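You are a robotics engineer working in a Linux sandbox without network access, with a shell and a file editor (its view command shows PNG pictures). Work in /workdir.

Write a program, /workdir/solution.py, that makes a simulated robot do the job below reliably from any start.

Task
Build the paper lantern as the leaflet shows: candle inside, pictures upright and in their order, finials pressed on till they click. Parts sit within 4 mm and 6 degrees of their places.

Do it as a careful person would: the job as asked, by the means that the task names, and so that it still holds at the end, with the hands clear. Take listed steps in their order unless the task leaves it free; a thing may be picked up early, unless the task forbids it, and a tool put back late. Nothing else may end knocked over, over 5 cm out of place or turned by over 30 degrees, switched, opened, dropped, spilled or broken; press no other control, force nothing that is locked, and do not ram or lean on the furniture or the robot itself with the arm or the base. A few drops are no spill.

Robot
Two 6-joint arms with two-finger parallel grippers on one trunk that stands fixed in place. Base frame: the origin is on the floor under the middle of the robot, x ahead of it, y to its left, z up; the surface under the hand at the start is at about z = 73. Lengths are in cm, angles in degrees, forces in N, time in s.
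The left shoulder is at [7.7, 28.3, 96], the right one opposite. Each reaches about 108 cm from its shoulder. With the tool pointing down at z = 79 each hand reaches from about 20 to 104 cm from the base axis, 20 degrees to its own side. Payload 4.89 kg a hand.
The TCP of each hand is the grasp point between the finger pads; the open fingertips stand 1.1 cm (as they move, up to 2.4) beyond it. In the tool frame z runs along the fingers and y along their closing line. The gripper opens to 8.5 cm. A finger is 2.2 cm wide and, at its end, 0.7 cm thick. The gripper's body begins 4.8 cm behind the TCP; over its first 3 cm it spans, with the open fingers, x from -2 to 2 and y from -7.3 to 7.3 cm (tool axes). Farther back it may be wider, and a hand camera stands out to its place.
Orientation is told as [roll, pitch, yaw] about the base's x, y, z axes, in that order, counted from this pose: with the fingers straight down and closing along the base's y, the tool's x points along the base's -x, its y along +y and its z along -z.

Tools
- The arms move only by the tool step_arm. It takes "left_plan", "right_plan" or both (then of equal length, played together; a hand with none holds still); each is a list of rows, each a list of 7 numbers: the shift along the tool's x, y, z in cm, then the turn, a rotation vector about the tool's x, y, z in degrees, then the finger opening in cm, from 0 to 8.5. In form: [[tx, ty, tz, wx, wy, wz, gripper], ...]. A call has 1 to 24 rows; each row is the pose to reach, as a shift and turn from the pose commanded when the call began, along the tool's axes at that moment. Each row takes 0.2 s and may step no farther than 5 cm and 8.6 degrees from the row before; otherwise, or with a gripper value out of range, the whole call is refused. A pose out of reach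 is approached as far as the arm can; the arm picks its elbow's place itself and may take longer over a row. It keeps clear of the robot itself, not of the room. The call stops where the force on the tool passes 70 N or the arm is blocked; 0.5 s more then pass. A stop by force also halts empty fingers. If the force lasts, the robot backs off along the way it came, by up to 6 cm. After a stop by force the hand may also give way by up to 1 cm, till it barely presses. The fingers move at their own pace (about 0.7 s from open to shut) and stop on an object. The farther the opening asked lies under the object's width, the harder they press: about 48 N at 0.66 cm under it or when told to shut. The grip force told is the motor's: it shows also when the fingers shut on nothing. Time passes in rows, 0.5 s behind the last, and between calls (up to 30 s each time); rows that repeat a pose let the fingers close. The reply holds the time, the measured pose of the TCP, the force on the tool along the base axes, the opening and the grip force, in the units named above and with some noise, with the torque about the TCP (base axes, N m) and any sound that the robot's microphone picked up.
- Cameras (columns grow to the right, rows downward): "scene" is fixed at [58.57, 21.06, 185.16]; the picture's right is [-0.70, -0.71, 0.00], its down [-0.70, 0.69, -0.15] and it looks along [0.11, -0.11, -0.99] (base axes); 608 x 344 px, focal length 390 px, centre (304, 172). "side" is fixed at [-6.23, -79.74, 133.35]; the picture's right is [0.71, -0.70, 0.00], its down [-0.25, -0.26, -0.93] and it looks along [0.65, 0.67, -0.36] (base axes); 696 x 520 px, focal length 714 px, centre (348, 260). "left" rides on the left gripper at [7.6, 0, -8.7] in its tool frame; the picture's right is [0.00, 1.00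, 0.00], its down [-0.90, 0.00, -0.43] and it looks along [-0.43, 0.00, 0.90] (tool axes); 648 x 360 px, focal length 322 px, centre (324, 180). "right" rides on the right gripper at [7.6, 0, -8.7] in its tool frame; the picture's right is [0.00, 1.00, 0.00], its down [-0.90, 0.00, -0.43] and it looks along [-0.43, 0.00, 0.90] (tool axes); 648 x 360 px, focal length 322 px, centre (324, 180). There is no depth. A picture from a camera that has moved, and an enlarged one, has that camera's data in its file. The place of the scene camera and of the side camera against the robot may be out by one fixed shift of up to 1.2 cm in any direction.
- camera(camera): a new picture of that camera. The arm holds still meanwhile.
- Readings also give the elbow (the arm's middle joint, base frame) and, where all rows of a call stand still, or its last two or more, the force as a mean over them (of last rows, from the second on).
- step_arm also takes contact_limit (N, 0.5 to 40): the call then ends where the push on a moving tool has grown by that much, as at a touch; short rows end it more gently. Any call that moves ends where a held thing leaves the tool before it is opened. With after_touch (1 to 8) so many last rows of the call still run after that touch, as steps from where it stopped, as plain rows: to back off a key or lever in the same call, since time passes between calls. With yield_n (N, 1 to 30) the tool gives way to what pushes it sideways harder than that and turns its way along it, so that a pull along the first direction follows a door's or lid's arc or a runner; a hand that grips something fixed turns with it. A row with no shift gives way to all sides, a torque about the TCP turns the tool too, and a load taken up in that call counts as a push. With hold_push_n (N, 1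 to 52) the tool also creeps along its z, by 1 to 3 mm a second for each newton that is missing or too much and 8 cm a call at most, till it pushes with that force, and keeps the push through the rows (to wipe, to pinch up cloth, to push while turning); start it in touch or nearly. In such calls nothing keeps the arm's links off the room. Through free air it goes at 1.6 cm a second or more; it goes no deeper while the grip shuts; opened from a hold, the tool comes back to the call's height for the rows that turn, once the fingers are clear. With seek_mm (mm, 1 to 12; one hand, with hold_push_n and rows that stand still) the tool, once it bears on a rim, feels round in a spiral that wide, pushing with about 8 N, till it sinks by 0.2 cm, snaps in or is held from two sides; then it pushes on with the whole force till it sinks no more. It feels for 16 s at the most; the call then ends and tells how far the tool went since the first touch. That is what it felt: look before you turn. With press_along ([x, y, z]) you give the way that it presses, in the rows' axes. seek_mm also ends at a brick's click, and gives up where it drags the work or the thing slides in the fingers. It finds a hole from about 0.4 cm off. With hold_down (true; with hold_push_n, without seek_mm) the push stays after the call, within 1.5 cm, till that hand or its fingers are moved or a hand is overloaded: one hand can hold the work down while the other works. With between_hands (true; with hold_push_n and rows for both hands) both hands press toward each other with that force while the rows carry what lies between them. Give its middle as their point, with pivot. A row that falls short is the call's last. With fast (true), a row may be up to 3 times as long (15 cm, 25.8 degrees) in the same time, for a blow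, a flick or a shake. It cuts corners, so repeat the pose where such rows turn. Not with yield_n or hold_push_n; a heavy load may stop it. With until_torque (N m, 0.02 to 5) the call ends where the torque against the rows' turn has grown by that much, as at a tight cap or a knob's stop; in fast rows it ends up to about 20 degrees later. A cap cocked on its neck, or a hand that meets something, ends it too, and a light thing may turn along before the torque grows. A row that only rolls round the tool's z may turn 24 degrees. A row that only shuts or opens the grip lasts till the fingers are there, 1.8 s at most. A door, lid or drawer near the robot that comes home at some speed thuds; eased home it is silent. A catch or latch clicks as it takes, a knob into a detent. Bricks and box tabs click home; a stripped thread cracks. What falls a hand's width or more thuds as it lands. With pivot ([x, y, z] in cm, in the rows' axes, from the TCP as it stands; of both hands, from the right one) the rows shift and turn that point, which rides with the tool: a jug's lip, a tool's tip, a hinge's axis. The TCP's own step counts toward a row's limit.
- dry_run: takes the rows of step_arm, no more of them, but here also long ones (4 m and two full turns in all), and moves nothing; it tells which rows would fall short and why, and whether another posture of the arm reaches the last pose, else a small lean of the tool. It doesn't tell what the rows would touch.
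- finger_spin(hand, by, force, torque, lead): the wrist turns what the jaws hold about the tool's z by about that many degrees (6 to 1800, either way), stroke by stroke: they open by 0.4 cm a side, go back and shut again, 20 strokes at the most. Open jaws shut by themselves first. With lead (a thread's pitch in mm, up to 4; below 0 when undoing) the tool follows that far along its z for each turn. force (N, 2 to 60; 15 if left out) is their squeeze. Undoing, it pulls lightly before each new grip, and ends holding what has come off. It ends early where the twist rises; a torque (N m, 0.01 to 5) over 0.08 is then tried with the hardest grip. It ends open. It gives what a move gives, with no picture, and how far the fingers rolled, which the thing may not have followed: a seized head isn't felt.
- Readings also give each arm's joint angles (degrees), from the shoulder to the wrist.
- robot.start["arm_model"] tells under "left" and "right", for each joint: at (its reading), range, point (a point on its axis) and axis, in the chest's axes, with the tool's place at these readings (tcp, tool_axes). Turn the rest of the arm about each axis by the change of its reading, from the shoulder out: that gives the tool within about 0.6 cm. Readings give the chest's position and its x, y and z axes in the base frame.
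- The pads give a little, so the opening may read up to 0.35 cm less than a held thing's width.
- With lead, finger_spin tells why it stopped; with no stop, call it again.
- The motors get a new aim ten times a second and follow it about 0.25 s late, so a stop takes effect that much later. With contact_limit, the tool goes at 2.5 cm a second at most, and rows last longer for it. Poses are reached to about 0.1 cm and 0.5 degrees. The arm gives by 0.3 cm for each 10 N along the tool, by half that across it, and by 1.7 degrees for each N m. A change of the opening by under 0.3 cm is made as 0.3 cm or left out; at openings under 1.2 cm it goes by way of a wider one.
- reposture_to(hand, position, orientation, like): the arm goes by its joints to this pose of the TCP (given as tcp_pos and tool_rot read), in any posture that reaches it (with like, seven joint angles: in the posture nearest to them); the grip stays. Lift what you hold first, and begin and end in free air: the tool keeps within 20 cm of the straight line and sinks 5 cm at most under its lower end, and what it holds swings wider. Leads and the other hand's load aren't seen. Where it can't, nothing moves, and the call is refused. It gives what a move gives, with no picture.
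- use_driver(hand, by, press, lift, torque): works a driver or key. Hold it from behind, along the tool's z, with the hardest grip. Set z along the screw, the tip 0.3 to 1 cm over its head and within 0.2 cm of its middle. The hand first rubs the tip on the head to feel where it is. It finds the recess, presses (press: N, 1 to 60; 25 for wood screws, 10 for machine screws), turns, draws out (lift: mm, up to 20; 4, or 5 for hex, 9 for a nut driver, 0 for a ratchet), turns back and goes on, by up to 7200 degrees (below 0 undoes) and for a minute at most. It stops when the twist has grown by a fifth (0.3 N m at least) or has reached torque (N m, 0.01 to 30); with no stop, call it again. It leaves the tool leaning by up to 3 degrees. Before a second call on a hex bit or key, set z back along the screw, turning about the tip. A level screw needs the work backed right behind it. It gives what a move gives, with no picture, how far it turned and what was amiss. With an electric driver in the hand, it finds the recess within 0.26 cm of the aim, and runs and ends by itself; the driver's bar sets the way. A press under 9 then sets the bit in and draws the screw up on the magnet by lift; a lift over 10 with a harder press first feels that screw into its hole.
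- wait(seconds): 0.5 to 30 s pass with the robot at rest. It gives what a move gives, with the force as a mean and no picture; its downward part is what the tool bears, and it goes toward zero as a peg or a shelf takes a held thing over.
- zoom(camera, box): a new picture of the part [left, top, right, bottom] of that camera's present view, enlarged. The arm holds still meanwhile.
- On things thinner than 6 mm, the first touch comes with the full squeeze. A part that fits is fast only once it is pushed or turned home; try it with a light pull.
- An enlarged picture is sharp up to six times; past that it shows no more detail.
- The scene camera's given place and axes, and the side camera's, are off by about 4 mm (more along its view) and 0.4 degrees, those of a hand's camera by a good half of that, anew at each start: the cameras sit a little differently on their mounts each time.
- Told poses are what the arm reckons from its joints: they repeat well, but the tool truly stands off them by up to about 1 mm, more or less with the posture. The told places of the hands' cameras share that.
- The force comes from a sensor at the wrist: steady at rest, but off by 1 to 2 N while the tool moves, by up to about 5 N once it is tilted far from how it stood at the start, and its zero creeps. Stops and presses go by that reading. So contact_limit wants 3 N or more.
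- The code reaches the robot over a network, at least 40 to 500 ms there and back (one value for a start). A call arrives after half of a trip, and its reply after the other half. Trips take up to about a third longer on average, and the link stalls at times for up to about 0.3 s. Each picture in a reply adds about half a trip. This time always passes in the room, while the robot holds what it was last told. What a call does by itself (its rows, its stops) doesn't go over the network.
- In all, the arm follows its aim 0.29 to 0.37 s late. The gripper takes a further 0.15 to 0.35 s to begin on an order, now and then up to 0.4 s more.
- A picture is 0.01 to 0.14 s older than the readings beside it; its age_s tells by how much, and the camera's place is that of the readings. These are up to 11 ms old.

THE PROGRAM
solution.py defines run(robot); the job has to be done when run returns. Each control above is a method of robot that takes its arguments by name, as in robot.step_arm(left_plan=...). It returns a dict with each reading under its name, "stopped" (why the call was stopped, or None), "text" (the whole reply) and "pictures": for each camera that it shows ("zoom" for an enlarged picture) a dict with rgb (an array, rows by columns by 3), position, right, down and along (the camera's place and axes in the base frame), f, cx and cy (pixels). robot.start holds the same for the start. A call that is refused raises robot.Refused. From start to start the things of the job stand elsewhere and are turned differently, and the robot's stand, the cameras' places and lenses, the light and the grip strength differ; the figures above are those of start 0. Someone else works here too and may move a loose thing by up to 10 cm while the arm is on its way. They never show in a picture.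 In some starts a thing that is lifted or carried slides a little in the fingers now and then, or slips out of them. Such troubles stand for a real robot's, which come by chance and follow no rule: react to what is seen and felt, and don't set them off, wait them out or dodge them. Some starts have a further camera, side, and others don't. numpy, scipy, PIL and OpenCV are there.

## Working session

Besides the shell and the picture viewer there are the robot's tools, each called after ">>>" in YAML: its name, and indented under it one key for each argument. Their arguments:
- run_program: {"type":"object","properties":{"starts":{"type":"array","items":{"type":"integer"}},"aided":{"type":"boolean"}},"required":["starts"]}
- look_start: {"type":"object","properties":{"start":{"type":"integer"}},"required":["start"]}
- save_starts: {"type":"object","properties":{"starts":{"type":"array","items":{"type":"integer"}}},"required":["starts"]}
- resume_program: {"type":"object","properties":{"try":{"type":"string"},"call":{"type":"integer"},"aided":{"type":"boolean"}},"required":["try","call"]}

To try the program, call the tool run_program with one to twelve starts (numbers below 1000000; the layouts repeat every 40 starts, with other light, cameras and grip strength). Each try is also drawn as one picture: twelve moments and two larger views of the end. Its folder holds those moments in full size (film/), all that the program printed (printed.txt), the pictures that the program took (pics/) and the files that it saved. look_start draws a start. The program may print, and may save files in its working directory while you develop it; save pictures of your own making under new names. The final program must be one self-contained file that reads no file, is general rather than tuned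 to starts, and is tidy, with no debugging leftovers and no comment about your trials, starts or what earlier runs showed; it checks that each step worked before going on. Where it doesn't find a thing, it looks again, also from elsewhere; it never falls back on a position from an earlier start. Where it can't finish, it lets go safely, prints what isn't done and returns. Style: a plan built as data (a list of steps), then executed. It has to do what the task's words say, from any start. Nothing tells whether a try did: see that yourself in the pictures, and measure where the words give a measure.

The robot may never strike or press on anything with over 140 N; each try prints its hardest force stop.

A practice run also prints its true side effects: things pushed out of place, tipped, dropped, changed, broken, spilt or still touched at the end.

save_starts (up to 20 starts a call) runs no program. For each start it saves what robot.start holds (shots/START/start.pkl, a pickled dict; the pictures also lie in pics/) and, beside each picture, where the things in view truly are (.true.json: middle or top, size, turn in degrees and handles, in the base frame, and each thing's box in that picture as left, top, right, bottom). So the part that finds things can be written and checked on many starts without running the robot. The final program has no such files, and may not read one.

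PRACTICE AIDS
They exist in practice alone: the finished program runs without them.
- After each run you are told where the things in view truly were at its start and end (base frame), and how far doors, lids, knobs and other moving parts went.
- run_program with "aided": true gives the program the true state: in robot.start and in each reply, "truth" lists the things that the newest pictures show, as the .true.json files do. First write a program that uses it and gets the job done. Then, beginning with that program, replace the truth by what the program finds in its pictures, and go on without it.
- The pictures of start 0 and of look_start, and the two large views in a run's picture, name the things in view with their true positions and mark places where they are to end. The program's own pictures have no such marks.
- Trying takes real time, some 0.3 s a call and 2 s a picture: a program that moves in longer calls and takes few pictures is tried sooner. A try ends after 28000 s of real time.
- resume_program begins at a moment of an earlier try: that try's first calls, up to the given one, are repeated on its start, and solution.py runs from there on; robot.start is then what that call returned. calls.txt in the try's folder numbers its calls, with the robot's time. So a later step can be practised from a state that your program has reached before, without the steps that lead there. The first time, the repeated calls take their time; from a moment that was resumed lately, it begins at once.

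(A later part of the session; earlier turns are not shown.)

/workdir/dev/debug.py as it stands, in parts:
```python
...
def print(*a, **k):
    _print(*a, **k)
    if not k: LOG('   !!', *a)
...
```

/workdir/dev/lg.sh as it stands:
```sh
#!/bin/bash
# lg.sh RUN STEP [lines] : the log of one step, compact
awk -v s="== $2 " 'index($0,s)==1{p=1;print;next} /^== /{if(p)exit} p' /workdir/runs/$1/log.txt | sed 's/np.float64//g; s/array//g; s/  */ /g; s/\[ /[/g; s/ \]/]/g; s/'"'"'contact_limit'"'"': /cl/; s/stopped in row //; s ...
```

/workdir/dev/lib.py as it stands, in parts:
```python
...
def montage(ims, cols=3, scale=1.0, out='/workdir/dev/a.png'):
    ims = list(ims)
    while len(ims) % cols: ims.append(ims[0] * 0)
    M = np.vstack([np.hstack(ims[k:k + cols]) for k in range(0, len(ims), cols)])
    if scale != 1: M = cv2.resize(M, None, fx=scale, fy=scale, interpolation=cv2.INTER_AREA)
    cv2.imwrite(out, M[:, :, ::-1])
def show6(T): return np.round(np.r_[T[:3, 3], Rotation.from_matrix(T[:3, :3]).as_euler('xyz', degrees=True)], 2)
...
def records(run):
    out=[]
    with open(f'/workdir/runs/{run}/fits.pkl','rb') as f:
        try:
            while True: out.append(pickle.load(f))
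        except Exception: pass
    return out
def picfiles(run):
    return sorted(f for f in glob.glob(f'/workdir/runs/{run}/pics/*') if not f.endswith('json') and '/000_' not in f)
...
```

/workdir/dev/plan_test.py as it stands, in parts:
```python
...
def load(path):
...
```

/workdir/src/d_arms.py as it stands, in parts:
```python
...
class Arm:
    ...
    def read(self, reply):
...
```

>>> run_program:
  starts: [53,78,42,76,44,48,50,71,65,67,59,73]

```text
start 53: the program ran to its end; ended at 1314 s after 599 calls; force stops 0; side effects: none; picture: runs/017_start53/film.png
truly, at the start (base frame, cm): lantern plinth middle [80.6, 20.7, 74.8], turned -60.0 degrees; lantern post middle [97.0, 59.5, 84.0], turned -90.0 degrees; lantern post middle [97.0, 53.5, 84.0], turned -90.0 degrees; lantern post middle [97.0, 47.5, 84.0], turned -90.0 degrees; lantern post middle [97.0, 41.5, 84.0], turned -90.0 degrees; plum panel middle [77.1, -4.1, 80.1], turned -92.0 degrees; lattice strip middle [84.5, -17.2, 75.1], turned -92.0 degrees; orchid panel middle [85.1, -4.4, 80.1], turned -92.0 degrees; lattice strip middle [80.5, -17.1, 75.1], turned -92.0 degrees; chrysanthemum panel middle [73.1, -4.0, 80.1], turned -92.0 degrees; lattice strip middle [76.5, -16.9, 75.1], turned -92.0 degrees; bamboo panel middle [81.1, -4.3, 80.1], turned -92.0 degrees; lattice strip middle [72.5, -16.8, 75.1], turned -92.0 degrees; candle holder middle [79.5, 61.0, 74.5], turned 75.0 degrees; battery candle middle [79.8, 68.6, 77.0], turned -59.0 degrees; top frame middle [94.4, -16.1, 74.9], turned -92.0 degrees
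truly, at the end (base frame, cm): lantern plinth middle [74.3, 16.6, 74.8], turned -93.0 degrees; lantern post middle [69.1, 22.3, 84.7], turned -93.0 degrees; lantern post middle [68.6, 11.3, 84.7], turned -93.0 degrees; lantern post middle [80.1, 21.8, 84.7], turned -93.0 degrees; lantern post middle [79.6, 10.8, 84.7], turned -93.0 degrees; plum panel middle [68.8, 16.9, 82.7], turned -93.0 degrees; lattice strip middle [79.8, 16.3, 91.1], turned -93.0 degrees; orchid panel middle [74.1, 11.1, 82.7], turned 177.0 degrees; lattice strip middle [74.1, 11.1, 91.1], turned -2.0 degrees; chrysanthemum panel middle [79.8, 16.3, 82.7], turned -93.0 degrees; lattice strip middle [68.8, 16.9, 91.1], turned -93.0 degrees; bamboo panel middle [74.7, 22.1, 82.7], turned -3.0 degrees; lattice strip middle [74.6, 22.1, 91.1], turned -3.0 degrees; candle holder middle [74.4, 16.5, 77.1], turned 42.0 degrees; battery candle middle [74.4, 16.5, 80.5], turned -122.0 degrees; top frame middle [74.3, 16.6, 93.5], turned -93.0 degrees
the lantern is built

start 78: the program ran to its end; ended at 1348 s after 600 calls; force stops 0; side effects: none; picture: runs/017_start78/film.png
truly, at the start (base frame, cm): lantern plinth middle [89.1, 14.2, 74.8], turned 71.0 degrees; lantern post middle [97.7, 51.6, 84.0], turned -96.0 degrees; lantern post middle [97.0, 45.7, 84.0], turned -96.0 degrees; lantern post middle [96.4, 39.7, 84.0], turned -96.0 degrees; lantern post middle [95.8, 33.7, 84.0], turned -96.0 degrees; plum panel middle [75.8, -11.6, 80.1], turned -87.0 degrees; lattice strip middle [84.3, -24.0, 75.1], turned -87.0 degrees; orchid panel middle [83.8, -11.2, 80.1], turned -87.0 degrees; lattice strip middle [80.3, -24.2, 75.1], turned -87.0 degrees; chrysanthemum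 panel middle [71.8, -11.8, 80.1], turned -87.0 degrees; lattice strip middle [76.3, -24.4, 75.1], turned -87.0 degrees; bamboo panel middle [79.8, -11.4, 80.1], turned -87.0 degrees; lattice strip middle [72.3, -24.6, 75.1], turned -87.0 degrees; candle holder middle [80.0, 62.8, 74.1], turned -89.0 degrees; battery candle middle [89.5, 63.3, 77.0], turned -14.0 degrees; top frame middle [94.0, -22.1, 74.9], turned -87.0 degrees
truly, at the end (base frame, cm): lantern plinth middle [74.3, 9.3, 74.8], turned 82.0 degrees; lantern post middle [69.6, 15.5, 84.7], turned -98.0 degrees; lantern post middle [68.0, 4.6, 84.7], turned -98.0 degrees; lantern post middle [80.5, 13.9, 84.7], turned -98.0 degrees; lantern post middle [78.9, 3.0, 84.7], turned -99.0 degrees; plum panel middle [68.9, 10.1, 82.7], turned -98.0 degrees; lattice strip middle [73.5, 3.9, 91.1], turned -8.0 degrees; orchid panel middle [73.5, 3.8, 82.7], turned -8.0 degrees; lattice strip middle [75.1, 14.7, 91.1], turned -8.0 degrees; chrysanthemum panel middle [79.7, 8.5, 82.7], turned -98.0 degrees; lattice strip middle [79.7, 8.5, 91.1], turned -98.0 degrees; bamboo panel middle [75.1, 14.7, 82.7], turned -8.0 degrees; lattice strip middle [68.9, 10.1, 91.1], turned -98.0 degrees; candle holder middle [74.3, 9.3, 77.1], turned -158.0 degrees; battery candle middle [74.3, 9.3, 80.5], turned -84.0 degrees; top frame middle [74.3, 9.3, 93.5], turned -98.0 degrees
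the finial has left the fingers: looking for it
the finial is not as it was: looking for it
the lantern is built

start 42: the program ran to its end; ended at 1374 s after 618 calls; force stops 0; side effects: none; picture: runs/017_start42/film.png
truly, at the start (base frame, cm): lantern plinth middle [76.4, 18.5, 74.8], turned -169.0 degrees; lantern post middle [92.0, 54.5, 84.0], turned -90.0 degrees; lantern post middle [92.0, 48.5, 84.0], turned -90.0 degrees; lantern post middle [92.0, 42.5, 84.0], turned -90.0 degrees; lantern post middle [92.0, 36.5, 84.0], turned -90.0 degrees; plum panel middle [71.4, -9.2, 80.1], turned -92.0 degrees; lattice strip middle [78.7, -22.3, 75.1], turned -92.0 degrees; orchid panel middle [79.4, -9.5, 80.1], turned -92.0 degrees; lattice strip middle [74.7, -22.1, 75.1], turned -92.0 degrees; chrysanthemum panel middle [67.4, -9.0, 80.1], turned -92.0 degrees; lattice strip middle [70.7, -21.9, 75.1], turned -92.0 degrees; bamboo panel middle [75.4, -9.3, 80.1], turned -92.0 degrees; lattice strip middle [66.7, -21.8, 75.1], turned -92.0 degrees; candle holder middle [84.8, 41.4, 74.5], turned -110.0 degrees; battery candle middle [77.2, 63.3, 77.0], turned -153.0 degrees; top frame middle [88.6, -21.3, 74.9], turned -92.0 degrees
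truly, at the end (base frame, cm): lantern plinth middle [69.3, 11.5, 74.8], turned 175.0 degrees; lantern post middle [64.2, 17.5, 84.7], turned -95.0 degrees; lantern post middle [63.3, 6.5, 84.7], turned -95.0 degrees; lantern post middle [75.2, 16.6, 84.7], turned -96.0 degrees; lantern post middle [74.3, 5.6, 84.7], turned -95.0 degrees; plum panel middle [63.8, 12.0, 82.7], turned -95.0 degrees; lattice strip middle [68.9, 6.0, 91.1], turned -4.0 degrees; orchid panel middle [68.9, 6.0, 82.7], turned 176.0 degrees; lattice strip middle [69.8, 17.1, 91.1], turned -4.0 degrees; chrysanthemum panel middle [74.7, 11.1, 82.7], turned -95.0 degrees; lattice strip middle [74.7, 11.1, 91.1], turned -95.0 degrees; bamboo panel middle [69.7, 17.0, 82.7], turned -5.0 degrees; lattice strip middle [63.8, 12.0, 91.1], turned -95.0 degrees; candle holder middle [69.3, 11.6, 77.1], turned -129.0 degrees; battery candle middle [69.3, 11.6, 80.5], turned 141.0 degrees; top frame middle [69.2, 11.5, 93.5], turned -95.0 degrees
the lantern is built

start 76: the program ran to its end; ended at 1284 s after 608 calls; force stops 0; side effects: none; picture: runs/017_start76/film.png
truly, at the start (base frame, cm): lantern plinth middle [85.9, -1.7, 74.8], turned 71.0 degrees; lantern post middle [101.1, 39.4, 84.0], turned -89.0 degrees; lantern post middle [101.2, 33.4, 84.0], turned -89.0 degrees; lantern post middle [101.3, 27.4, 84.0], turned -89.0 degrees; lantern post middle [101.4, 21.4, 84.0], turned -89.0 degrees; plum panel middle [81.5, -25.9, 80.1], turned -95.0 degrees; lattice strip middle [88.2, -39.3, 75.1], turned -95.0 degrees; orchid panel middle [89.5, -26.6, 80.1], turned -95.0 degrees; lattice strip middle [84.2, -39.0, 75.1], turned -95.0 degrees; chrysanthemum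 panel middle [77.5, -25.5, 80.1], turned -95.0 degrees; lattice strip middle [80.2, -38.6, 75.1], turned -95.0 degrees; bamboo panel middle [85.5, -26.2, 80.1], turned -95.0 degrees; lattice strip middle [76.3, -38.3, 75.1], turned -95.0 degrees; candle holder middle [80.4, 39.5, 74.5], turned 64.0 degrees; battery candle middle [94.6, 41.7, 77.4], turned 170.0 degrees; top frame middle [98.1, -38.8, 74.9], turned -95.0 degrees
truly, at the end (base frame, cm): lantern plinth middle [79.2, -4.8, 74.8], turned 72.0 degrees; lantern post middle [75.6, 2.1, 84.7], turned -107.0 degrees; lantern post middle [86.1, -1.2, 84.7], turned -107.0 degrees; lantern post middle [82.7, -11.7, 84.7], turned -108.0 degrees; lantern post middle [72.3, -8.4, 84.7], turned -108.0 degrees; plum panel middle [73.9, -3.1, 82.7], turned -107.0 degrees; lattice strip middle [73.9, -3.1, 91.1], turned -108.0 degrees; orchid panel middle [77.6, -10.0, 82.7], turned -18.0 degrees; lattice strip middle [80.8, 0.5, 91.1], turned -18.0 degrees; chrysanthemum panel middle [84.5, -6.4, 82.7], turned -108.0 degrees; lattice strip middle [84.4, -6.5, 91.1], turned -108.0 degrees; bamboo panel middle [80.8, 0.5, 82.7], turned -17.0 degrees; lattice strip middle [77.5, -10.0, 91.1], turned -18.0 degrees; candle holder middle [79.1, -4.8, 77.1], turned 32.0 degrees; battery candle middle [79.1, -4.8, 80.5], turned 137.0 degrees; top frame middle [79.2, -4.8, 93.5], turned -108.0 degrees
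the lantern is built

start 44: the program ran to its end; ended at 998 s after 475 calls; force stops 0; side effects: none; picture: runs/017_start44/film.png
truly, at the start (base frame, cm): lantern plinth middle [82.1, 11.6, 74.8], turned 140.0 degrees; lantern post middle [96.6, 55.2, 84.0], turned -91.0 degrees; lantern post middle [96.5, 49.2, 84.0], turned -91.0 degrees; lantern post middle [96.3, 43.2, 84.0], turned -91.0 degrees; lantern post middle [96.2, 37.2, 84.0], turned -91.0 degrees; plum panel middle [77.0, -11.4, 80.1], turned -91.0 degrees; lattice strip middle [84.8, -24.3, 75.1], turned -91.0 degrees; orchid panel middle [85.0, -11.5, 80.1], turned -91.0 degrees; lattice strip middle [80.8, -24.3, 75.1], turned -91.0 degrees; chrysanthemum panel middle [73.0, -11.4, 80.1], turned -91.0 degrees; lattice strip middle [76.8, -24.2, 75.1], turned -91.0 degrees; bamboo panel middle [81.0, -11.5, 80.1], turned -91.0 degrees; lattice strip middle [72.8, -24.2, 75.1], turned -91.0 degrees; candle holder middle [81.9, 40.2, 74.5], turned 0.0 degrees; battery candle middle [89.0, 35.3, 77.4], turned -54.0 degrees; top frame middle [94.6, -23.0, 74.9], turned -91.0 degrees
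truly, at the end (base frame, cm): lantern plinth middle [74.1, 8.7, 74.8], turned 172.0 degrees; lantern post middle [69.5, 15.0, 84.7], turned -98.0 degrees; lantern post middle [67.9, 4.0, 84.7], turned -98.0 degrees; lantern post middle [80.4, 13.5, 84.7], turned -98.0 degrees; lantern post middle [78.7, 2.4, 84.7], turned -98.0 degrees; plum panel middle [68.7, 9.4, 82.7], turned -98.0 degrees; lattice strip middle [73.3, 3.2, 91.1], turned -9.0 degrees; orchid panel middle [73.3, 3.2, 82.7], turned -9.0 degrees; lattice strip middle [74.9, 14.3, 91.1], turned -8.0 degrees; chrysanthemum panel middle [79.5, 7.9, 82.7], turned -98.0 degrees; lattice strip middle [79.7, 8.2, 91.1], turned -97.0 degrees; bamboo panel middle [74.9, 14.2, 82.7], turned -8.0 degrees; lattice strip middle [68.6, 9.5, 91.1], turned -98.0 degrees; candle holder middle [74.1, 8.7, 77.1], turned -23.0 degrees; battery candle middle [74.1, 8.7, 80.5], turned -79.0 degrees; top frame middle [78.5, 1.7, 89.9], turned -53.0 degrees
the frame has left the fingers: looking for it
stopped at 'top frame': not found: frame
not done: top frame, finial 1, finial 2, finial 3, finial 4, lid

start 48: the program ran to its end; ended at 1279 s after 613 calls; force stops 0; side effects: none; picture: runs/017_start48/film.png
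truly, at the start (base frame, cm): lantern plinth middle [87.5, 3.4, 74.8], turned 19.0 degrees; lantern post middle [102.0, 39.5, 84.0], turned -90.0 degrees; lantern post middle [102.0, 33.5, 84.0], turned -90.0 degrees; lantern post middle [102.0, 27.5, 84.0], turned -90.0 degrees; lantern post middle [102.0, 21.5, 84.0], turned -90.0 degrees; plum panel middle [80.9, -25.3, 80.1], turned -92.0 degrees; lattice strip middle [88.2, -38.4, 75.1], turned -92.0 degrees; orchid panel middle [88.9, -25.6, 80.1], turned -92.0 degrees; lattice strip middle [84.2, -38.3, 75.1], turned -92.0 degrees; chrysanthemum panel middle [76.9, -25.2, 80.1], turned -92.0 degrees; lattice strip middle [80.2, -38.1, 75.1], turned -92.0 degrees; bamboo panel middle [84.9, -25.5, 80.1], turned -92.0 degrees; lattice strip middle [76.2, -38.0, 75.1], turned -92.0 degrees; candle holder middle [76.7, 20.4, 74.5], turned -105.0 degrees; battery candle middle [74.3, 48.4, 77.0], turned 128.0 degrees; top frame middle [98.1, -37.4, 74.9], turned -92.0 degrees
truly, at the end (base frame, cm): lantern plinth middle [79.2, -4.7, 74.8], turned -17.0 degrees; lantern post middle [75.5, 2.2, 84.7], turned -108.0 degrees; lantern post middle [72.3, -8.3, 84.7], turned -107.0 degrees; lantern post middle [82.9, -11.6, 84.7], turned -107.0 degrees; lantern post middle [86.1, -1.0, 84.7], turned -107.0 degrees; plum panel middle [73.9, -3.1, 82.7], turned -107.0 degrees; lattice strip middle [77.6, -10.0, 91.1], turned -17.0 degrees; orchid panel middle [77.6, -10.0, 82.7], turned -17.0 degrees; lattice strip middle [80.9, 0.5, 91.1], turned -17.0 degrees; chrysanthemum panel middle [84.4, -6.3, 82.7], turned -107.0 degrees; lattice strip middle [84.4, -6.3, 91.1], turned -107.0 degrees; bamboo panel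 middle [80.9, 0.6, 82.7], turned -17.0 degrees; lattice strip middle [73.9, -3.1, 91.1], turned -107.0 degrees; candle holder middle [79.2, -4.7, 77.1], turned -122.0 degrees; battery candle middle [79.2, -4.7, 80.5], turned 65.0 degrees; top frame middle [79.2, -4.7, 93.5], turned -107.0 degrees
the lantern is built

start 50: the program ran to its end; ended at 1251 s after 635 calls; force stops 0; side effects: none; picture: runs/017_start50/film.png
truly, at the start (base frame, cm): lantern plinth middle [87.7, -11.8, 74.8], turned -167.0 degrees; lantern post middle [92.0, 29.5, 84.0], turned -90.0 degrees; lantern post middle [92.0, 23.5, 84.0], turned -90.0 degrees; lantern post middle [92.0, 17.5, 84.0], turned -90.0 degrees; lantern post middle [92.0, 11.5, 84.0], turned -90.0 degrees; plum panel middle [72.1, -35.4, 80.1], turned -92.0 degrees; lattice strip middle [79.7, -48.4, 75.1], turned -92.0 degrees; orchid panel middle [80.1, -35.6, 80.1], turned -92.0 degrees; lattice strip middle [75.7, -48.3, 75.1], turned -92.0 degrees; chrysanthemum panel middle [68.1, -35.3, 80.1], turned -92.0 degrees; lattice strip middle [71.7, -48.1, 75.1], turned -92.0 degrees; bamboo panel middle [76.1, -35.5, 80.1], turned -92.0 degrees; lattice strip middle [67.7, -48.0, 75.1], turned -92.0 degrees; candle holder middle [75.5, 12.8, 74.5], turned 176.0 degrees; battery candle middle [70.8, 38.9, 77.0], turned -8.0 degrees; top frame middle [89.5, -47.2, 74.9], turned -92.0 degrees
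truly, at the end (base frame, cm): lantern plinth middle [69.1, -15.0, 74.8], turned 158.0 degrees; lantern post middle [66.0, -7.9, 84.7], turned -112.0 degrees; lantern post middle [61.9, -18.1, 84.7], turned -112.0 degrees; lantern post middle [76.2, -11.9, 84.7], turned -111.0 degrees; lantern post middle [72.2, -22.2, 84.7], turned -112.0 degrees; plum panel middle [64.0, -13.0, 82.7], turned -111.0 degrees; lattice strip middle [71.1, -9.8, 91.1], turned -22.0 degrees; orchid panel middle [67.0, -20.1, 82.7], turned -21.0 degrees; lattice strip middle [74.2, -17.0, 91.1], turned -112.0 degrees; chrysanthemum panel middle [74.2, -17.0, 82.7], turned -112.0 degrees; lattice strip middle [67.0, -20.1, 91.1], turned -21.0 degrees; bamboo panel middle [71.1, -9.8, 82.7], turned -21.0 degrees; lattice strip middle [64.0, -13.0, 91.1], turned -112.0 degrees; candle holder middle [69.1, -15.0, 77.1], turned 154.0 degrees; battery candle middle [69.1, -15.0, 80.5], turned -119.0 degrees; top frame middle [69.1, -15.1, 93.5], turned -112.0 degrees
the finial is not between the fingers: looking for it
the finial is not as it was: looking for it
the finial has left the fingers: looking for it
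the lantern is built

start 71: the program ran to its end; ended at 162 s after 70 calls; force stops 0; side effects: none; picture: runs/017_start71/film.png
truly, at the start (base frame, cm): lantern plinth middle [82.9, 14.1, 74.8], turned -61.0 degrees; lantern post middle [97.0, 54.5, 84.0], turned -90.0 degrees; lantern post middle [97.0, 48.5, 84.0], turned -90.0 degrees; lantern post middle [97.0, 42.5, 84.0], turned -90.0 degrees; lantern post middle [97.0, 36.5, 84.0], turned -90.0 degrees; plum panel middle [76.8, -10.7, 80.1], turned -93.0 degrees; lattice strip middle [84.1, -23.9, 75.1], turned -93.0 degrees; orchid panel middle [84.8, -11.1, 80.1], turned -93.0 degrees; lattice strip middle [80.1, -23.7, 75.1], turned -93.0 degrees; chrysanthemum panel middle [72.8, -10.5, 80.1], turned -93.0 degrees; lattice strip middle [76.1, -23.5, 75.1], turned -93.0 degrees; bamboo panel middle [80.8, -10.9, 80.1], turned -93.0 degrees; lattice strip middle [72.1, -23.3, 75.1], turned -93.0 degrees; candle holder middle [86.7, 62.8, 74.1], turned -12.0 degrees; battery candle middle [89.8, 43.1, 77.4], turned -135.0 degrees; top frame middle [93.9, -22.9, 74.9], turned -93.0 degrees
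truly, at the end (base frame, cm): lantern plinth middle [82.9, 14.1, 74.8], turned -61.0 degrees; lantern post middle [97.0, 54.5, 84.0], turned -90.0 degrees; lantern post middle [97.0, 48.5, 84.0], turned -90.0 degrees; lantern post middle [97.0, 42.5, 84.0], turned -90.0 degrees; lantern post middle [97.0, 36.5, 84.0], turned -90.0 degrees; plum panel middle [76.8, -10.7, 80.1], turned -93.0 degrees; lattice strip middle [84.1, -23.9, 75.1], turned -93.0 degrees; orchid panel middle [84.8, -11.1, 80.1], turned -93.0 degrees; lattice strip middle [80.1, -23.7, 75.1], turned -93.0 degrees; chrysanthemum panel middle [72.8, -10.5, 80.1], turned -93.0 degrees; lattice strip middle [76.1, -23.5, 75.1], turned -93.0 degrees; bamboo panel middle [80.8, -10.9, 80.1], turned -93.0 degrees; lattice strip middle [72.1, -23.3, 75.1], turned -93.0 degrees; candle holder middle [86.7, 62.8, 74.1], turned -12.0 degrees; battery candle middle [89.8, 43.1, 77.4], turned -135.0 degrees; top frame middle [93.9, -22.9, 74.9], turned -93.0 degrees
stopped at 'find the parts': not found: finial
not done: find the parts, set the plinth within reach, holder into the ring, candle into the holder, post 1, post 2, post 3, post 4, bamboo panel, chrysanthemum panel, orchid panel, plum panel, lattice strip 1, lattice strip 2, lattice strip 3, lattice strip 4, top frame, finial 1, finial 2, finial 3, finial 4, lid

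start 65: the program ran to its end; ended at 1290 s after 633 calls; force stops 0; side effects: none; picture: runs/017_start65/film.png
truly, at the start (base frame, cm): lantern plinth middle [88.9, -9.8, 74.8], turned 137.0 degrees; lantern post middle [97.0, 34.5, 84.0], turned -90.0 degrees; lantern post middle [97.0, 28.5, 84.0], turned -90.0 degrees; lantern post middle [97.0, 22.5, 84.0], turned -90.0 degrees; lantern post middle [97.0, 16.5, 84.0], turned -90.0 degrees; plum panel middle [77.3, -32.1, 80.1], turned -99.0 degrees; lattice strip middle [83.0, -46.0, 75.1], turned -99.0 degrees; orchid panel middle [85.2, -33.4, 80.1], turned -99.0 degrees; lattice strip middle [79.1, -45.3, 75.1], turned -99.0 degrees; chrysanthemum panel middle [73.4, -31.4, 80.1], turned -99.0 degrees; lattice strip middle [75.2, -44.7, 75.1], turned -99.0 degrees; bamboo panel middle [81.3, -32.7, 80.1], turned -99.0 degrees; lattice strip middle [71.2, -44.1, 75.1], turned -99.0 degrees; candle holder middle [81.4, 36.1, 74.5], turned 166.0 degrees; battery candle middle [71.1, 33.1, 77.4], turned 164.0 degrees; top frame middle [92.9, -46.2, 74.9], turned -99.0 degrees
truly, at the end (base frame, cm): lantern plinth middle [79.3, -11.8, 74.8], turned 155.0 degrees; lantern post middle [76.7, -4.5, 84.7], turned -115.0 degrees; lantern post middle [72.1, -14.5, 84.7], turned -114.0 degrees; lantern post middle [86.7, -9.1, 84.7], turned -115.0 degrees; lantern post middle [82.1, -19.1, 84.7], turned -115.0 degrees; plum panel middle [74.3, -9.5, 82.7], turned -115.0 degrees; lattice strip middle [74.3, -9.5, 91.1], turned -115.0 degrees; orchid panel middle [77.1, -16.9, 82.7], turned -25.0 degrees; lattice strip middle [81.7, -6.8, 91.1], turned -24.0 degrees; chrysanthemum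 panel middle [84.3, -14.1, 82.7], turned -115.0 degrees; lattice strip middle [84.3, -14.1, 91.1], turned -115.0 degrees; bamboo panel middle [81.7, -6.8, 82.7], turned 156.0 degrees; lattice strip middle [77.1, -16.9, 91.1], turned -25.0 degrees; candle holder middle [79.4, -11.8, 77.1], turned 142.0 degrees; battery candle middle [79.4, -11.8, 80.5], turned 140.0 degrees; top frame middle [79.4, -11.9, 93.5], turned -115.0 degrees
the finial is not between the fingers: looking for it
the finial is not as it was: looking for it
the finial is not as it was: looking for it
the finial is not between the fingers: looking for it
the finial is not as it was: looking for it
the lantern is built

start 67: the program ran to its end; ended at 1211 s after 556 calls; force stops 0; side effects: none; picture: runs/017_start67/film.png
truly, at the start (base frame, cm): lantern plinth middle [82.9, 7.2, 74.8], turned 8.0 degrees; lantern post middle [92.0, 49.5, 84.0], turned -90.0 degrees; lantern post middle [92.0, 43.5, 84.0], turned -90.0 degrees; lantern post middle [92.0, 37.5, 84.0], turned -90.0 degrees; lantern post middle [92.0, 31.5, 84.0], turned -90.0 degrees; plum panel middle [70.2, -15.6, 80.1], turned -82.0 degrees; lattice strip middle [79.7, -27.2, 75.1], turned -82.0 degrees; orchid panel middle [78.1, -14.5, 80.1], turned -82.0 degrees; lattice strip middle [75.8, -27.8, 75.1], turned -82.0 degrees; chrysanthemum panel middle [66.2, -16.2, 80.1], turned -82.0 degrees; lattice strip middle [71.8, -28.3, 75.1], turned -82.0 degrees; bamboo panel middle [74.1, -15.1, 80.1], turned -82.0 degrees; lattice strip middle [67.8, -28.8, 75.1], turned -82.0 degrees; candle holder middle [83.0, 47.7, 74.5], turned 120.0 degrees; battery candle middle [85.5, 58.8, 77.0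], turned -52.0 degrees; top frame middle [89.2, -24.5, 74.9], turned -82.0 degrees
truly, at the end (base frame, cm): lantern plinth middle [69.2, 5.2, 74.8], turned -8.0 degrees; lantern post middle [64.5, 11.4, 84.7], turned -98.0 degrees; lantern post middle [63.0, 0.5, 84.7], turned -98.0 degrees; lantern post middle [75.4, 9.9, 84.7], turned -98.0 degrees; lantern post middle [73.9, -1.0, 84.7], turned -98.0 degrees; plum panel middle [63.7, 6.0, 82.7], turned -98.0 degrees; lattice strip middle [63.7, 6.0, 91.1], turned -98.0 degrees; orchid panel middle [68.5, -0.3, 82.7], turned 172.0 degrees; lattice strip middle [70.0, 10.7, 91.1], turned -8.0 degrees; chrysanthemum panel middle [74.6, 4.5, 82.7], turned -98.0 degrees; lattice strip middle [74.6, 4.4, 91.1], turned -98.0 degrees; bamboo panel middle [69.9, 10.7, 82.7], turned -8.0 degrees; lattice strip middle [68.5, -0.3, 91.1], turned -8.0 degrees; candle holder middle [69.2, 5.2, 77.1], turned 87.0 degrees; battery candle middle [69.1, 5.2, 80.5], turned -119.0 degrees; top frame middle [69.2, 5.2, 93.5], turned -97.0 degrees
the frame has left the fingers: looking for it
stopped at 'finial 4': there is no way to bring the finial to its seat
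not done: finial 4, lid

start 59: the program ran to its end; ended at 1188 s after 599 calls; force stops 0; side effects: none; picture: runs/017_start59/film.png
truly, at the start (base frame, cm): lantern plinth middle [75.9, -0.4, 74.8], turned -53.0 degrees; lantern post middle [93.4, 36.9, 84.0], turned -96.0 degrees; lantern post middle [92.8, 31.0, 84.0], turned -96.0 degrees; lantern post middle [92.2, 25.0, 84.0], turned -96.0 degrees; lantern post middle [91.6, 19.0, 84.0], turned -96.0 degrees; plum panel middle [70.9, -27.1, 80.1], turned -80.0 degrees; lattice strip middle [80.8, -38.4, 75.1], turned -80.0 degrees; orchid panel middle [78.8, -25.8, 80.1], turned -80.0 degrees; lattice strip middle [76.9, -39.1, 75.1], turned -80.0 degrees; chrysanthemum panel middle [67.0, -27.8, 80.1], turned -80.0 degrees; lattice strip middle [72.9, -39.8, 75.1], turned -80.0 degrees; bamboo panel middle [74.8, -26.5, 80.1], turned -80.0 degrees; lattice strip middle [69.0, -40.4, 75.1], turned -80.0 degrees; candle holder middle [71.1, 40.4, 74.5], turned 169.0 degrees; battery candle middle [74.5, 26.2, 77.4], turned 3.0 degrees; top frame middle [90.2, -35.4, 74.9], turned -80.0 degrees
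truly, at the end (base frame, cm): lantern plinth middle [69.2, -6.3, 74.8], turned -16.0 degrees; lantern post middle [65.4, 0.5, 84.7], turned -106.0 degrees; lantern post middle [62.4, -10.1, 84.7], turned -106.0 degrees; lantern post middle [76.0, -2.5, 84.7], turned -106.0 degrees; lantern post middle [73.0, -13.1, 84.7], turned -105.0 degrees; plum panel middle [63.9, -4.8, 82.7], turned -106.0 degrees; lattice strip middle [70.7, -1.0, 91.1], turned -16.0 degrees; orchid panel middle [67.8, -11.6, 82.7], turned -16.0 degrees; lattice strip middle [74.5, -7.8, 91.1], turned -105.0 degrees; chrysanthemum panel middle [74.5, -7.8, 82.7], turned -105.0 degrees; lattice strip middle [67.7, -11.6, 91.1], turned -16.0 degrees; bamboo panel middle [70.7, -1.0, 82.7], turned -16.0 degrees; lattice strip middle [63.9, -4.8, 91.1], turned -106.0 degrees; candle holder middle [69.2, -6.3, 77.1], turned 140.0 degrees; battery candle middle [69.2, -6.3, 80.5], turned -28.0 degrees; top frame middle [69.2, -6.4, 93.5], turned -106.0 degrees
the holder is not as it was: looking for it
the lantern is built

start 73: the program ran to its end; ended at 1290 s after 623 calls; force stops 0; side effects: none; picture: runs/017_start73/film.png
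truly, at the start (base frame, cm): lantern plinth middle [86.8, 2.0, 74.8], turned -161.0 degrees; lantern post middle [96.9, 43.5, 84.0], turned -85.0 degrees; lantern post middle [97.5, 37.5, 84.0], turned -85.0 degrees; lantern post middle [98.0, 31.5, 84.0], turned -85.0 degrees; lantern post middle [98.6, 25.6, 84.0], turned -85.0 degrees; plum panel middle [75.8, -20.4, 80.1], turned -86.0 degrees; lattice strip middle [84.5, -32.7, 75.1], turned -86.0 degrees; orchid panel middle [83.8, -19.9, 80.1], turned -86.0 degrees; lattice strip middle [80.5, -32.9, 75.1], turned -86.0 degrees; chrysanthemum panel middle [71.8, -20.7, 80.1], turned -86.0 degrees; lattice strip middle [76.5, -33.2, 75.1], turned -86.0 degrees; bamboo panel middle [79.8, -20.1, 80.1], turned -86.0 degrees; lattice strip middle [72.5, -33.4, 75.1], turned -86.0 degrees; candle holder middle [83.1, 38.2, 74.5], turned 146.0 degrees; battery candle middle [79.0, 51.7, 77.0], turned 32.0 degrees; top frame middle [94.2, -30.6, 74.9], turned -86.0 degrees
truly, at the end (base frame, cm): lantern plinth middle [74.2, -0.1, 74.8], turned 167.0 degrees; lantern post middle [70.1, 6.5, 84.7], turned -103.0 degrees; lantern post middle [80.8, 4.0, 84.7], turned -103.0 degrees; lantern post middle [78.3, -6.7, 84.7], turned -103.0 degrees; lantern post middle [67.6, -4.2, 84.7], turned -103.0 degrees; plum panel middle [68.8, 1.2, 82.7], turned -103.0 degrees; lattice strip middle [75.5, 5.3, 91.1], turned -13.0 degrees; orchid panel middle [72.9, -5.5, 82.7], turned -13.0 degrees; lattice strip middle [79.5, -1.4, 91.1], turned -103.0 degrees; chrysanthemum panel middle [79.6, -1.4, 82.7], turned -103.0 degrees; lattice strip middle [72.9, -5.5, 91.1], turned -13.0 degrees; bamboo panel middle [75.6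, 5.3, 82.7], turned 167.0 degrees; lattice strip middle [68.8, 1.2, 91.1], turned -103.0 degrees; candle holder middle [74.2, -0.1, 77.1], turned 117.0 degrees; battery candle middle [74.2, -0.2, 80.5], turned -26.0 degrees; top frame middle [74.3, -0.1, 93.5], turned -103.0 degrees
the finial is not between the fingers: looking for it
the lantern is built
```

```bash
cd /workdir; ls runs/017_start53/film | tail -5; dev/lg.sh 017_start44 16 32 170; echo; dev/lg.sh 017_start67 16 32 170
```

```text
07_575s.png
08_791s.png
09_979s.png
10_1149s.png
11_1314s.png
== 16 top frame call 423 t=858 real=1314
 move frame ((0.28),'right',([-0. ,-5.42,2.29,0. ,0. ,-0.]),0) 0.0s
 #424 l n=10 g=8.5 -> [50.05,48.04,113.0] [-0.2,0.1,0.1] o=8.47 F=[0.6,0.2,-0.3] 
 #425 r n=16 g=8.5 -> [94.64,-28.44,83.07] [0.1,-0.1,-0.4] o=8.5 F=[-0.2,0.2,-0.2] 
 fit148 [139] frame 0.94 [0.03 -0.02 -0. 0. 0. 0.04]
 #427 r n=3 g=6.0 -> [94.64,-28.41,83.06] [0.1,-0.1,-0.3] o=6.05 F=[-0.5,0.1,0.1] 
 #428 r n=18 g=6.0 {cl7} -> [94.61,-28.38,76.57] [0.1,0.0,-0.3] o=6.05 F=[-0.1,-0.1,1.2] 
 fit149 [140] frame 0.89 [0.01 0.04 -0.01 0. 0. -0.16]
 #430 r n=2 g=0.0 -> [94.61,-28.38,76.6] [0.0,-0.1,-0.3] o=3.99 F=[-0.7,-0.2,1.5] 
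 #431 r n=9 g=0.0 {cl15} -> [94.61,-28.4,80.58] [0.0,-0.1,-0.3] o=3.99 F=[-0.2,0.3,-0.8] 
 #432 r n=17 g=0.0 -> [73.54,3.14,104.16] [-0.1,-0.4,-7.7] o=0.0 F=[0.2,0.1,0.1] 14 (right hand): the held thing left the tool 
 !! the frame has left the fingers: looking for it
 #433 l n=2 g=8.5 -> [50.02,48.0,112.98] [-0.2,0.1,0.0] o=8.47 F=[0.9,0.5,-0.2] 
 #434 r n=2 g=2.5 -> [73.54,3.13,104.17] [0.0,-0.3,-7.6] o=2.48 F=[0.0,-0.2,0.6] 
 #435 l n=14 g=8.5 -> [74.15,20.22,107.61] [0.0,-39.7,-89.9] o=8.47 F=[1.0,-0.6,0.1] 
 fit150 [141] frame 0.28 [0.04 0.05 0.02 -0.02 0.11 0.12]
 #437 l n=14 g=8.5 -> [50.02,48.02,112.99] [-0.1,-0.1,0.2] o=8.47 F=[0.4,0.0,-0.4] 
 fit151 [142] frame 0.34 [-0.23 0.05 0.05 -0.02 -0.04 0.01]
 #439 r n=21 g=2.5 -> [59.02,-34.04,142.84] [-3.8,-30.9,7.8] o=2.48 F=[0.8,0.2,1.5] 
 #440 r n=10 g=2.5 -> [50.14,-48.07,113.0] [-0.2,-0.3,0.3] o=2.48 F=[-0.4,0.4,0.5] 
 #441 l n=9 g=8.5 -> [59.94,16.88,106.82] [0.0,-19.4,-29.9] o=8.47 F=[0.5,-0.1,0.3] 
 likely PLINTH [143] (74.1,8.7,0):0.24 (80.7,7.5,-3):0.20 1.0s
 fit152 [144] plinth+ 0.52 [0.03 0.03 0. 0. 0. -0.14]
 fit153 [145] plinth+ 0.31 [0.15 0.18 0.03 0. 0. -1.15]
 #445 l n=2 g=8.5 -> [56.67,18.72,104.62] [0.1,-26.6,-29.9] o=8.47 F=[0.7,-0.7,0.6] 
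 likely PLINTH [143,146] (74.4,8.4,-3):0.28 (75.6,19.5,3):0.23 2.0s
 fit154 [147] plinth+ 0.51 [-0.34 0.27 0. 0. 0. 2.53]
 fit155 [148] plinth+ 0.32 [0.06 -0.12 0. 0. 0. -0.35]
 #449 l n=5 g=8.5 -> [69.73,13.1,110.2] [-0.3,-2.4,-45.1] o=8.47 F=[-0.1,0.7,-0.1] 
 likely PLINTH [143,146,149] (74.4,8.4,-3):0.29 (80.7,7.5,-3):0.22 3.1s
 fit156 [150] plinth+ 0.61 [-0.29 0.33 0.02 0. 0. 2.87]
 fit157 [151] frame 0.25 [0.08 -0.29 0.05 0.09 0.1 0.1]

== 16 top frame call 403 t=869 real=1315
 move frame ((0.25),'right',([0. ,5.42,2.29,0. ,0. ,0.]),0) 0.0s
 #404 l n=11 g=8.5 -> [49.98,47.99,113.09] [-0.1,0.3,-0.1] o=8.49 F=[1.1,-0.6,-0.7] 
 #405 r n=15 g=8.5 -> [88.63,-19.11,83.25] [-0.2,0.1,7.9] o=8.51 F=[-1.1,-0.1,0.0] 
 fit147 [133] frame 0.94 [0.08 -0.03 0.01 0. 0. -0.]
 #407 r n=3 g=6.0 -> [88.63,-19.09,83.26] [-0.2,0.0,8.0] o=6.05 F=[-1.1,0.0,-0.1] 
 #408 r n=18 g=6.0 {cl7} -> [88.71,-19.07,76.77] [-0.2,0.0,8.0] o=6.05 F=[-0.8,0.5,-0.1] 
 fit148 [134] frame 0.90 [0.01 0.01 -0.01 0. 0. 0.14]
 #410 r n=2 g=0.0 -> [88.72,-19.08,76.77] [-0.2,0.0,8.0] o=4.0 F=[-0.7,0.8,0.2] 
 #411 r n=9 g=0.0 {cl15} -> [88.68,-19.08,80.62] [-0.2,0.0,8.0] o=1.73 F=[-1.3,-0.1,-0.4] 8 (right hand): the held thing left the tool; 
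 !! the frame has left the fingers: looking for it
 #412 l n=2 g=8.5 -> [49.99,47.98,113.09] [0.0,0.3,-0.1] o=8.49 F=[0.7,-0.2,-0.5] 
 #413 r n=2 g=2.5 -> [88.68,-19.09,80.62] [-0.2,0.0,8.0] o=2.48 F=[-1.3,-0.2,-0.5] 
 #414 r n=5 g=8.5 -> [86.41,-24.4,93.02] [-0.3,-9.9,0.1] o=8.51 F=[-0.2,0.2,0.0] 
 fit149 [135] frame 0.93 [0.12 0.16 -0.02 0. 0. 0.34]
 move frame ((0.25),'right',([0. ,5.42,2.29,0. ,0. ,0.]),0) 0.0s
 #416 r n=4 g=8.5 -> [88.69,-18.82,83.18] [-0.1,-0.1,8.4] o=8.51 F=[-2.0,-0.2,0.3] 
 fit150 [136] frame 0.97 [-0.06 0. 0. 0. 0. -0.01]
 #418 r n=3 g=6.0 -> [88.62,-18.91,83.19] [-0.1,-0.1,8.4] o=6.05 F=[-1.9,-0.3,-0.1] 
 #419 r n=18 g=6.0 {cl7} -> [88.63,-18.9,76.65] [-0.1,-0.1,8.4] o=6.05 F=[-0.5,0.5,0.3] 
 fit151 [137] frame 0.90 [-0.01 -0.02 0. 0. 0. 0.09]
 #421 r n=2 g=0.0 -> [88.64,-18.9,76.66] [0.0,-0.1,8.4] o=4.0 F=[-1.3,-0.2,0.1] 
 #422 r n=9 g=0.0 {cl15} -> [88.61,-18.91,80.65] [0.1,-0.1,8.4] o=4.0 F=[-1.4,-0.3,-1.7] 
 #423 r n=19 g=0.0 -> [70.0,10.54,99.22] [-0.3,-0.1,-7.5] o=4.0 F=[-1.6,-0.2,-1.0] 
 #424 l n=17 g=8.5 -> [74.78,26.02,106.75] [-0.5,-60.8,-104.5] o=8.49 F=[0.4,-0.3,0.9] 
 fit152 [138,139] frame 0.89 [-0.01 -0.07 0. -0.1 -0.05 -0.15] | plinth+ 0.96 [-0.06 0.08 -0.01 0. 0. 0.08]
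 #427 r n=3 g=0.0 {cl6} -> [69.98,10.62,98.0] [0.2,0.1,-7.9] o=4.0 F=[-0.7,-0.4,-1.3] 
 fit153 [140,141] frame 0.94 [-0. -0.01 0.01 0.1 0.03 0.02] | plinth+ 0.94 [0.03 -0.03 0.01 0. 0. 0.08]
 hover 5 calls [0.01 -0.03 0.06 0.49 0.18 -0.18]
 #435 r n=14 g=0.0 {cl8} -> [70.01,10.65,96.9] [0.5,0.1,-7.8] o=4.0 F=[-1.3,-0.3,-0.8] 
 #436 r n=3 g=0.0 {cl10} -> [70.04,10.64,95.74] [0.5,0.1,-7.8] o=4.0 F=[-1.1,-0.3,-0.6] 
 #437 r n=10 g=0.0 {cl7} -> [69.97,10.61,95.3] [0.1,-0.1,-7.7] o=4.0 F=[-1.0,0.4,1.4] 10 (right hand): the force on the tool change 
```

View /workdir/runs/017_start53/film.png

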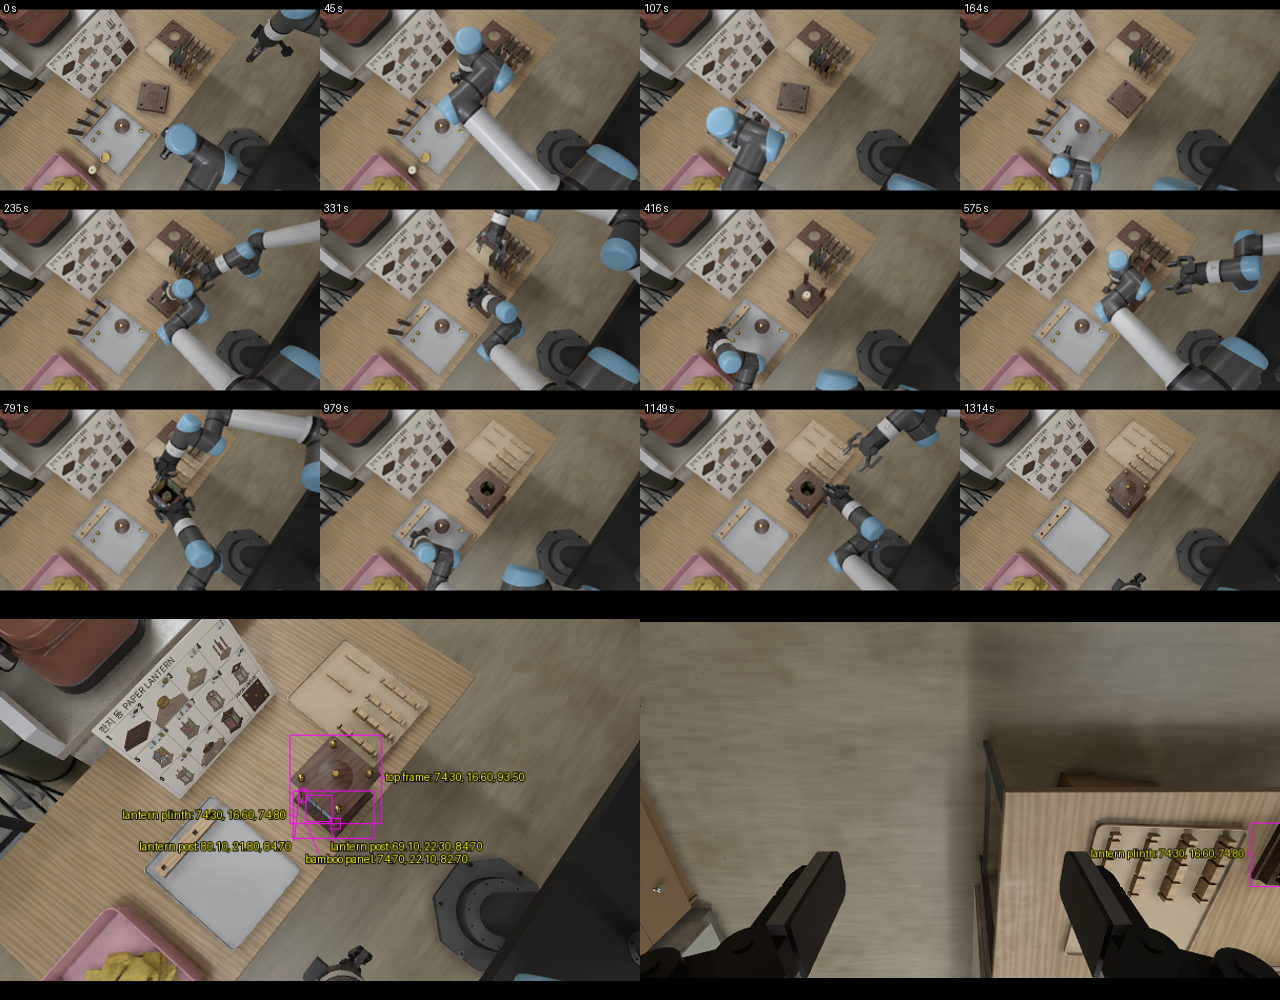

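```bash
cd /workdir && for r in 78 50; do grep -B3 "left the fingers" runs/017_start$r/log.txt | sed 's/  */ /g' | cut -c1-170; done; echo; for r in 50 65 73; do grep -B4 "not between" runs/017_start$r/log.txt | sed 's/  */ /g' | cut -c1-150; done; echo; dev/lg.sh 017_start71 0 300 150 | grep -A400 "likely.*sought" | grep -v "sought 0.[0-6]" | head -40
```

```text
 fit149 [146] finial 0.70 [-0.01 -0.01 -0.01 0. 0. -0.05]
 #467 l n=2 g=0.0 -> [85.38, 55.63, 76.12] [0.4, 30.0, 119.3] o=1.84 F=[1.3, -0.9, 0.4] 
 #468 l n=9 g=0.0 {'contact_limit': 15} -> [85.35, 55.6, 78.46] [0.5, 29.9, 119.4] o=0.0 F=[0.5, -1.1, -0.8] stopped in row 5 (left hand): the held thing left the tool; 
 !! the finial has left the fingers: looking for it
 fit179 [161] finial 0.74 [ 0.11 0.06 -0. 0. 0. -1.9 ]
 #517 l n=2 g=0.0 -> [67.27, 8.89, 76.58] [-0.2, 0.1, -142.6] o=1.87 F=[0.1, -0.7, 4.1] 
 #518 l n=9 g=0.0 {'contact_limit': 15} -> [67.22, 8.9, 80.35] [-0.3, 0.2, -142.6] o=0.0 F=[-0.4, 0.1, 0.1] stopped in row 9 (left hand): the held thing left the tool; 
 !! the finial has left the fingers: looking for it

 #467 l n=18 g=2.9 {'contact_limit': 7} -> [84.66, 9.32, 76.38] [0.1, 18.0, 32.9] o=2.89 F=[-1.0, 1.0, 4.7] 
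 fit149 [147] finial 0.43 [ 0.7 -0.48 0. 0. 0. -0.79]
 fit150 [147] finial 0.41 [ 0.8 -0.72 0. 0. 0. -4.24]
 #469 l n=6 g=2.9 -> [86.34, 10.41, 82.42] [0.3, 17.9, 33.0] o=2.89 F=[-0.6, 0.5, 0.5] 
 !! the finial is not between the fingers: looking for it
 #428 l n=18 g=4.0 {'contact_limit': 7} -> [70.78, 41.85, 75.78] [-0.1, -30.1, 73.8] o=3.96 F=[-0.1, -0.8, 0.2] 
 fit142 [140] finial 0.96 [-0.03 0.06 0.02 0. 0. 0.02]
 fit143 [140] finial 0.83 [-0.13 -0.11 0.02 0. 0. 6.35]
 #430 l n=6 g=4.0 -> [69.82, 38.73, 81.35] [-0.1, -30.1, 73.8] o=3.96 F=[-0.1, -0.2, 0.2] 
 !! the finial is not between the fingers: looking for it
--
 #450 l n=18 g=4.0 {'contact_limit': 7} -> [70.74, 41.87, 75.79] [-0.1, -30.1, 73.7] o=4.0 F=[-0.4, -0.5, 0.5] 
 fit156 [147] finial 0.95 [-0.01 0.05 0.02 0. 0. -0.1 ]
 fit157 [147] finial 0.85 [-0.12 -0.11 0.01 0. 0. 6.55]
 #452 l n=6 g=4.0 -> [69.8, 38.74, 81.41] [-0.1, -30.1, 73.7] o=4.0 F=[-0.4, -0.3, -0.1] 
 !! the finial is not between the fingers: looking for it
 #440 l n=18 g=4.0 {'contact_limit': 7} -> [72.66, 35.92, 76.16] [0.4, 30.0, 38.8] o=4.0 F=[-0.6, -1.5, 0.7] 
 fit153 [140] finial 0.38 [-0.73 0.8 -0. 0. 0. -6.15]
 fit154 [140] finial 0.34 [-0.83 0.73 0. 0. 0. -3.1 ]
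 #442 l n=6 g=4.0 -> [75.24, 37.97, 81.77] [0.3, 30.0, 38.8] o=4.0 F=[0.0, -2.1, 0.2] 
 !! the finial is not between the fingers: looking for it
```

```bash
cd /workdir && cat > dev/t20.py <<'E'
exec(open('dev/lib.py').read())
def raw(run,n): 
    im=cv2.imread(picfiles(run)[n-1])[:,:,::-1]; return (255*(im/255)**0.7).astype(np.uint8)
ims=[raw('017_start44',n) for n in (141,143,149)]
r=[x for x in records('017_start71') if x.get('likely')=='sought']
ims+=[raw('017_start71',r[0]['pics'][-1]['number']),raw('017_start71',r[-1]['pics'][-1]['number'])]
d=pickle.load(open('runs/017_start67/state20.pkl','rb'))
for i,t in enumerate(d['things']):
    if t[0] in('finial','stand','lid','bin') and i not in d['built']: print(t[0],show6(t[2]), t[1] if t[0]=='bin' else '')
r=[x for x in records('017_start67') if x.get('likely')=='sought']
ims+=[raw('017_start67',r[0]['pics'][-1]['number'])]
montage(ims,3)
E
python dev/t20.py 2>&1 | grep -v -i gimbal; dev/lg.sh 017_start67 20 12 150
```

```text
stand [91.99 40.59 72.96  0.    0.   -0.1 ] 
bin [0. 0. 0. 0. 0. 0.] [[83.25 83.   77.4  19.25 20.    4.4   0.  ]
 [83.25 84.   79.   16.25 19.    6.    0.  ]]
lid [77.06 31.22 73.42  0.    0.    0.  ] 
finial [62.41 36.55 73.91 85.44 90.    0.  ] 
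== 20 finial 4 call 553 t=1171 real=1884
 move finial None 0.0s
 move finial None 0.1s
 move finial None 0.1s
 move finial None 0.1s
 move finial None 0.1s
 move finial None 0.1s
 move finial None 0.1s
 move finial None 0.1s
 move finial None 0.1s
 move finial None 0.1s
 move finial None 0.1s
```

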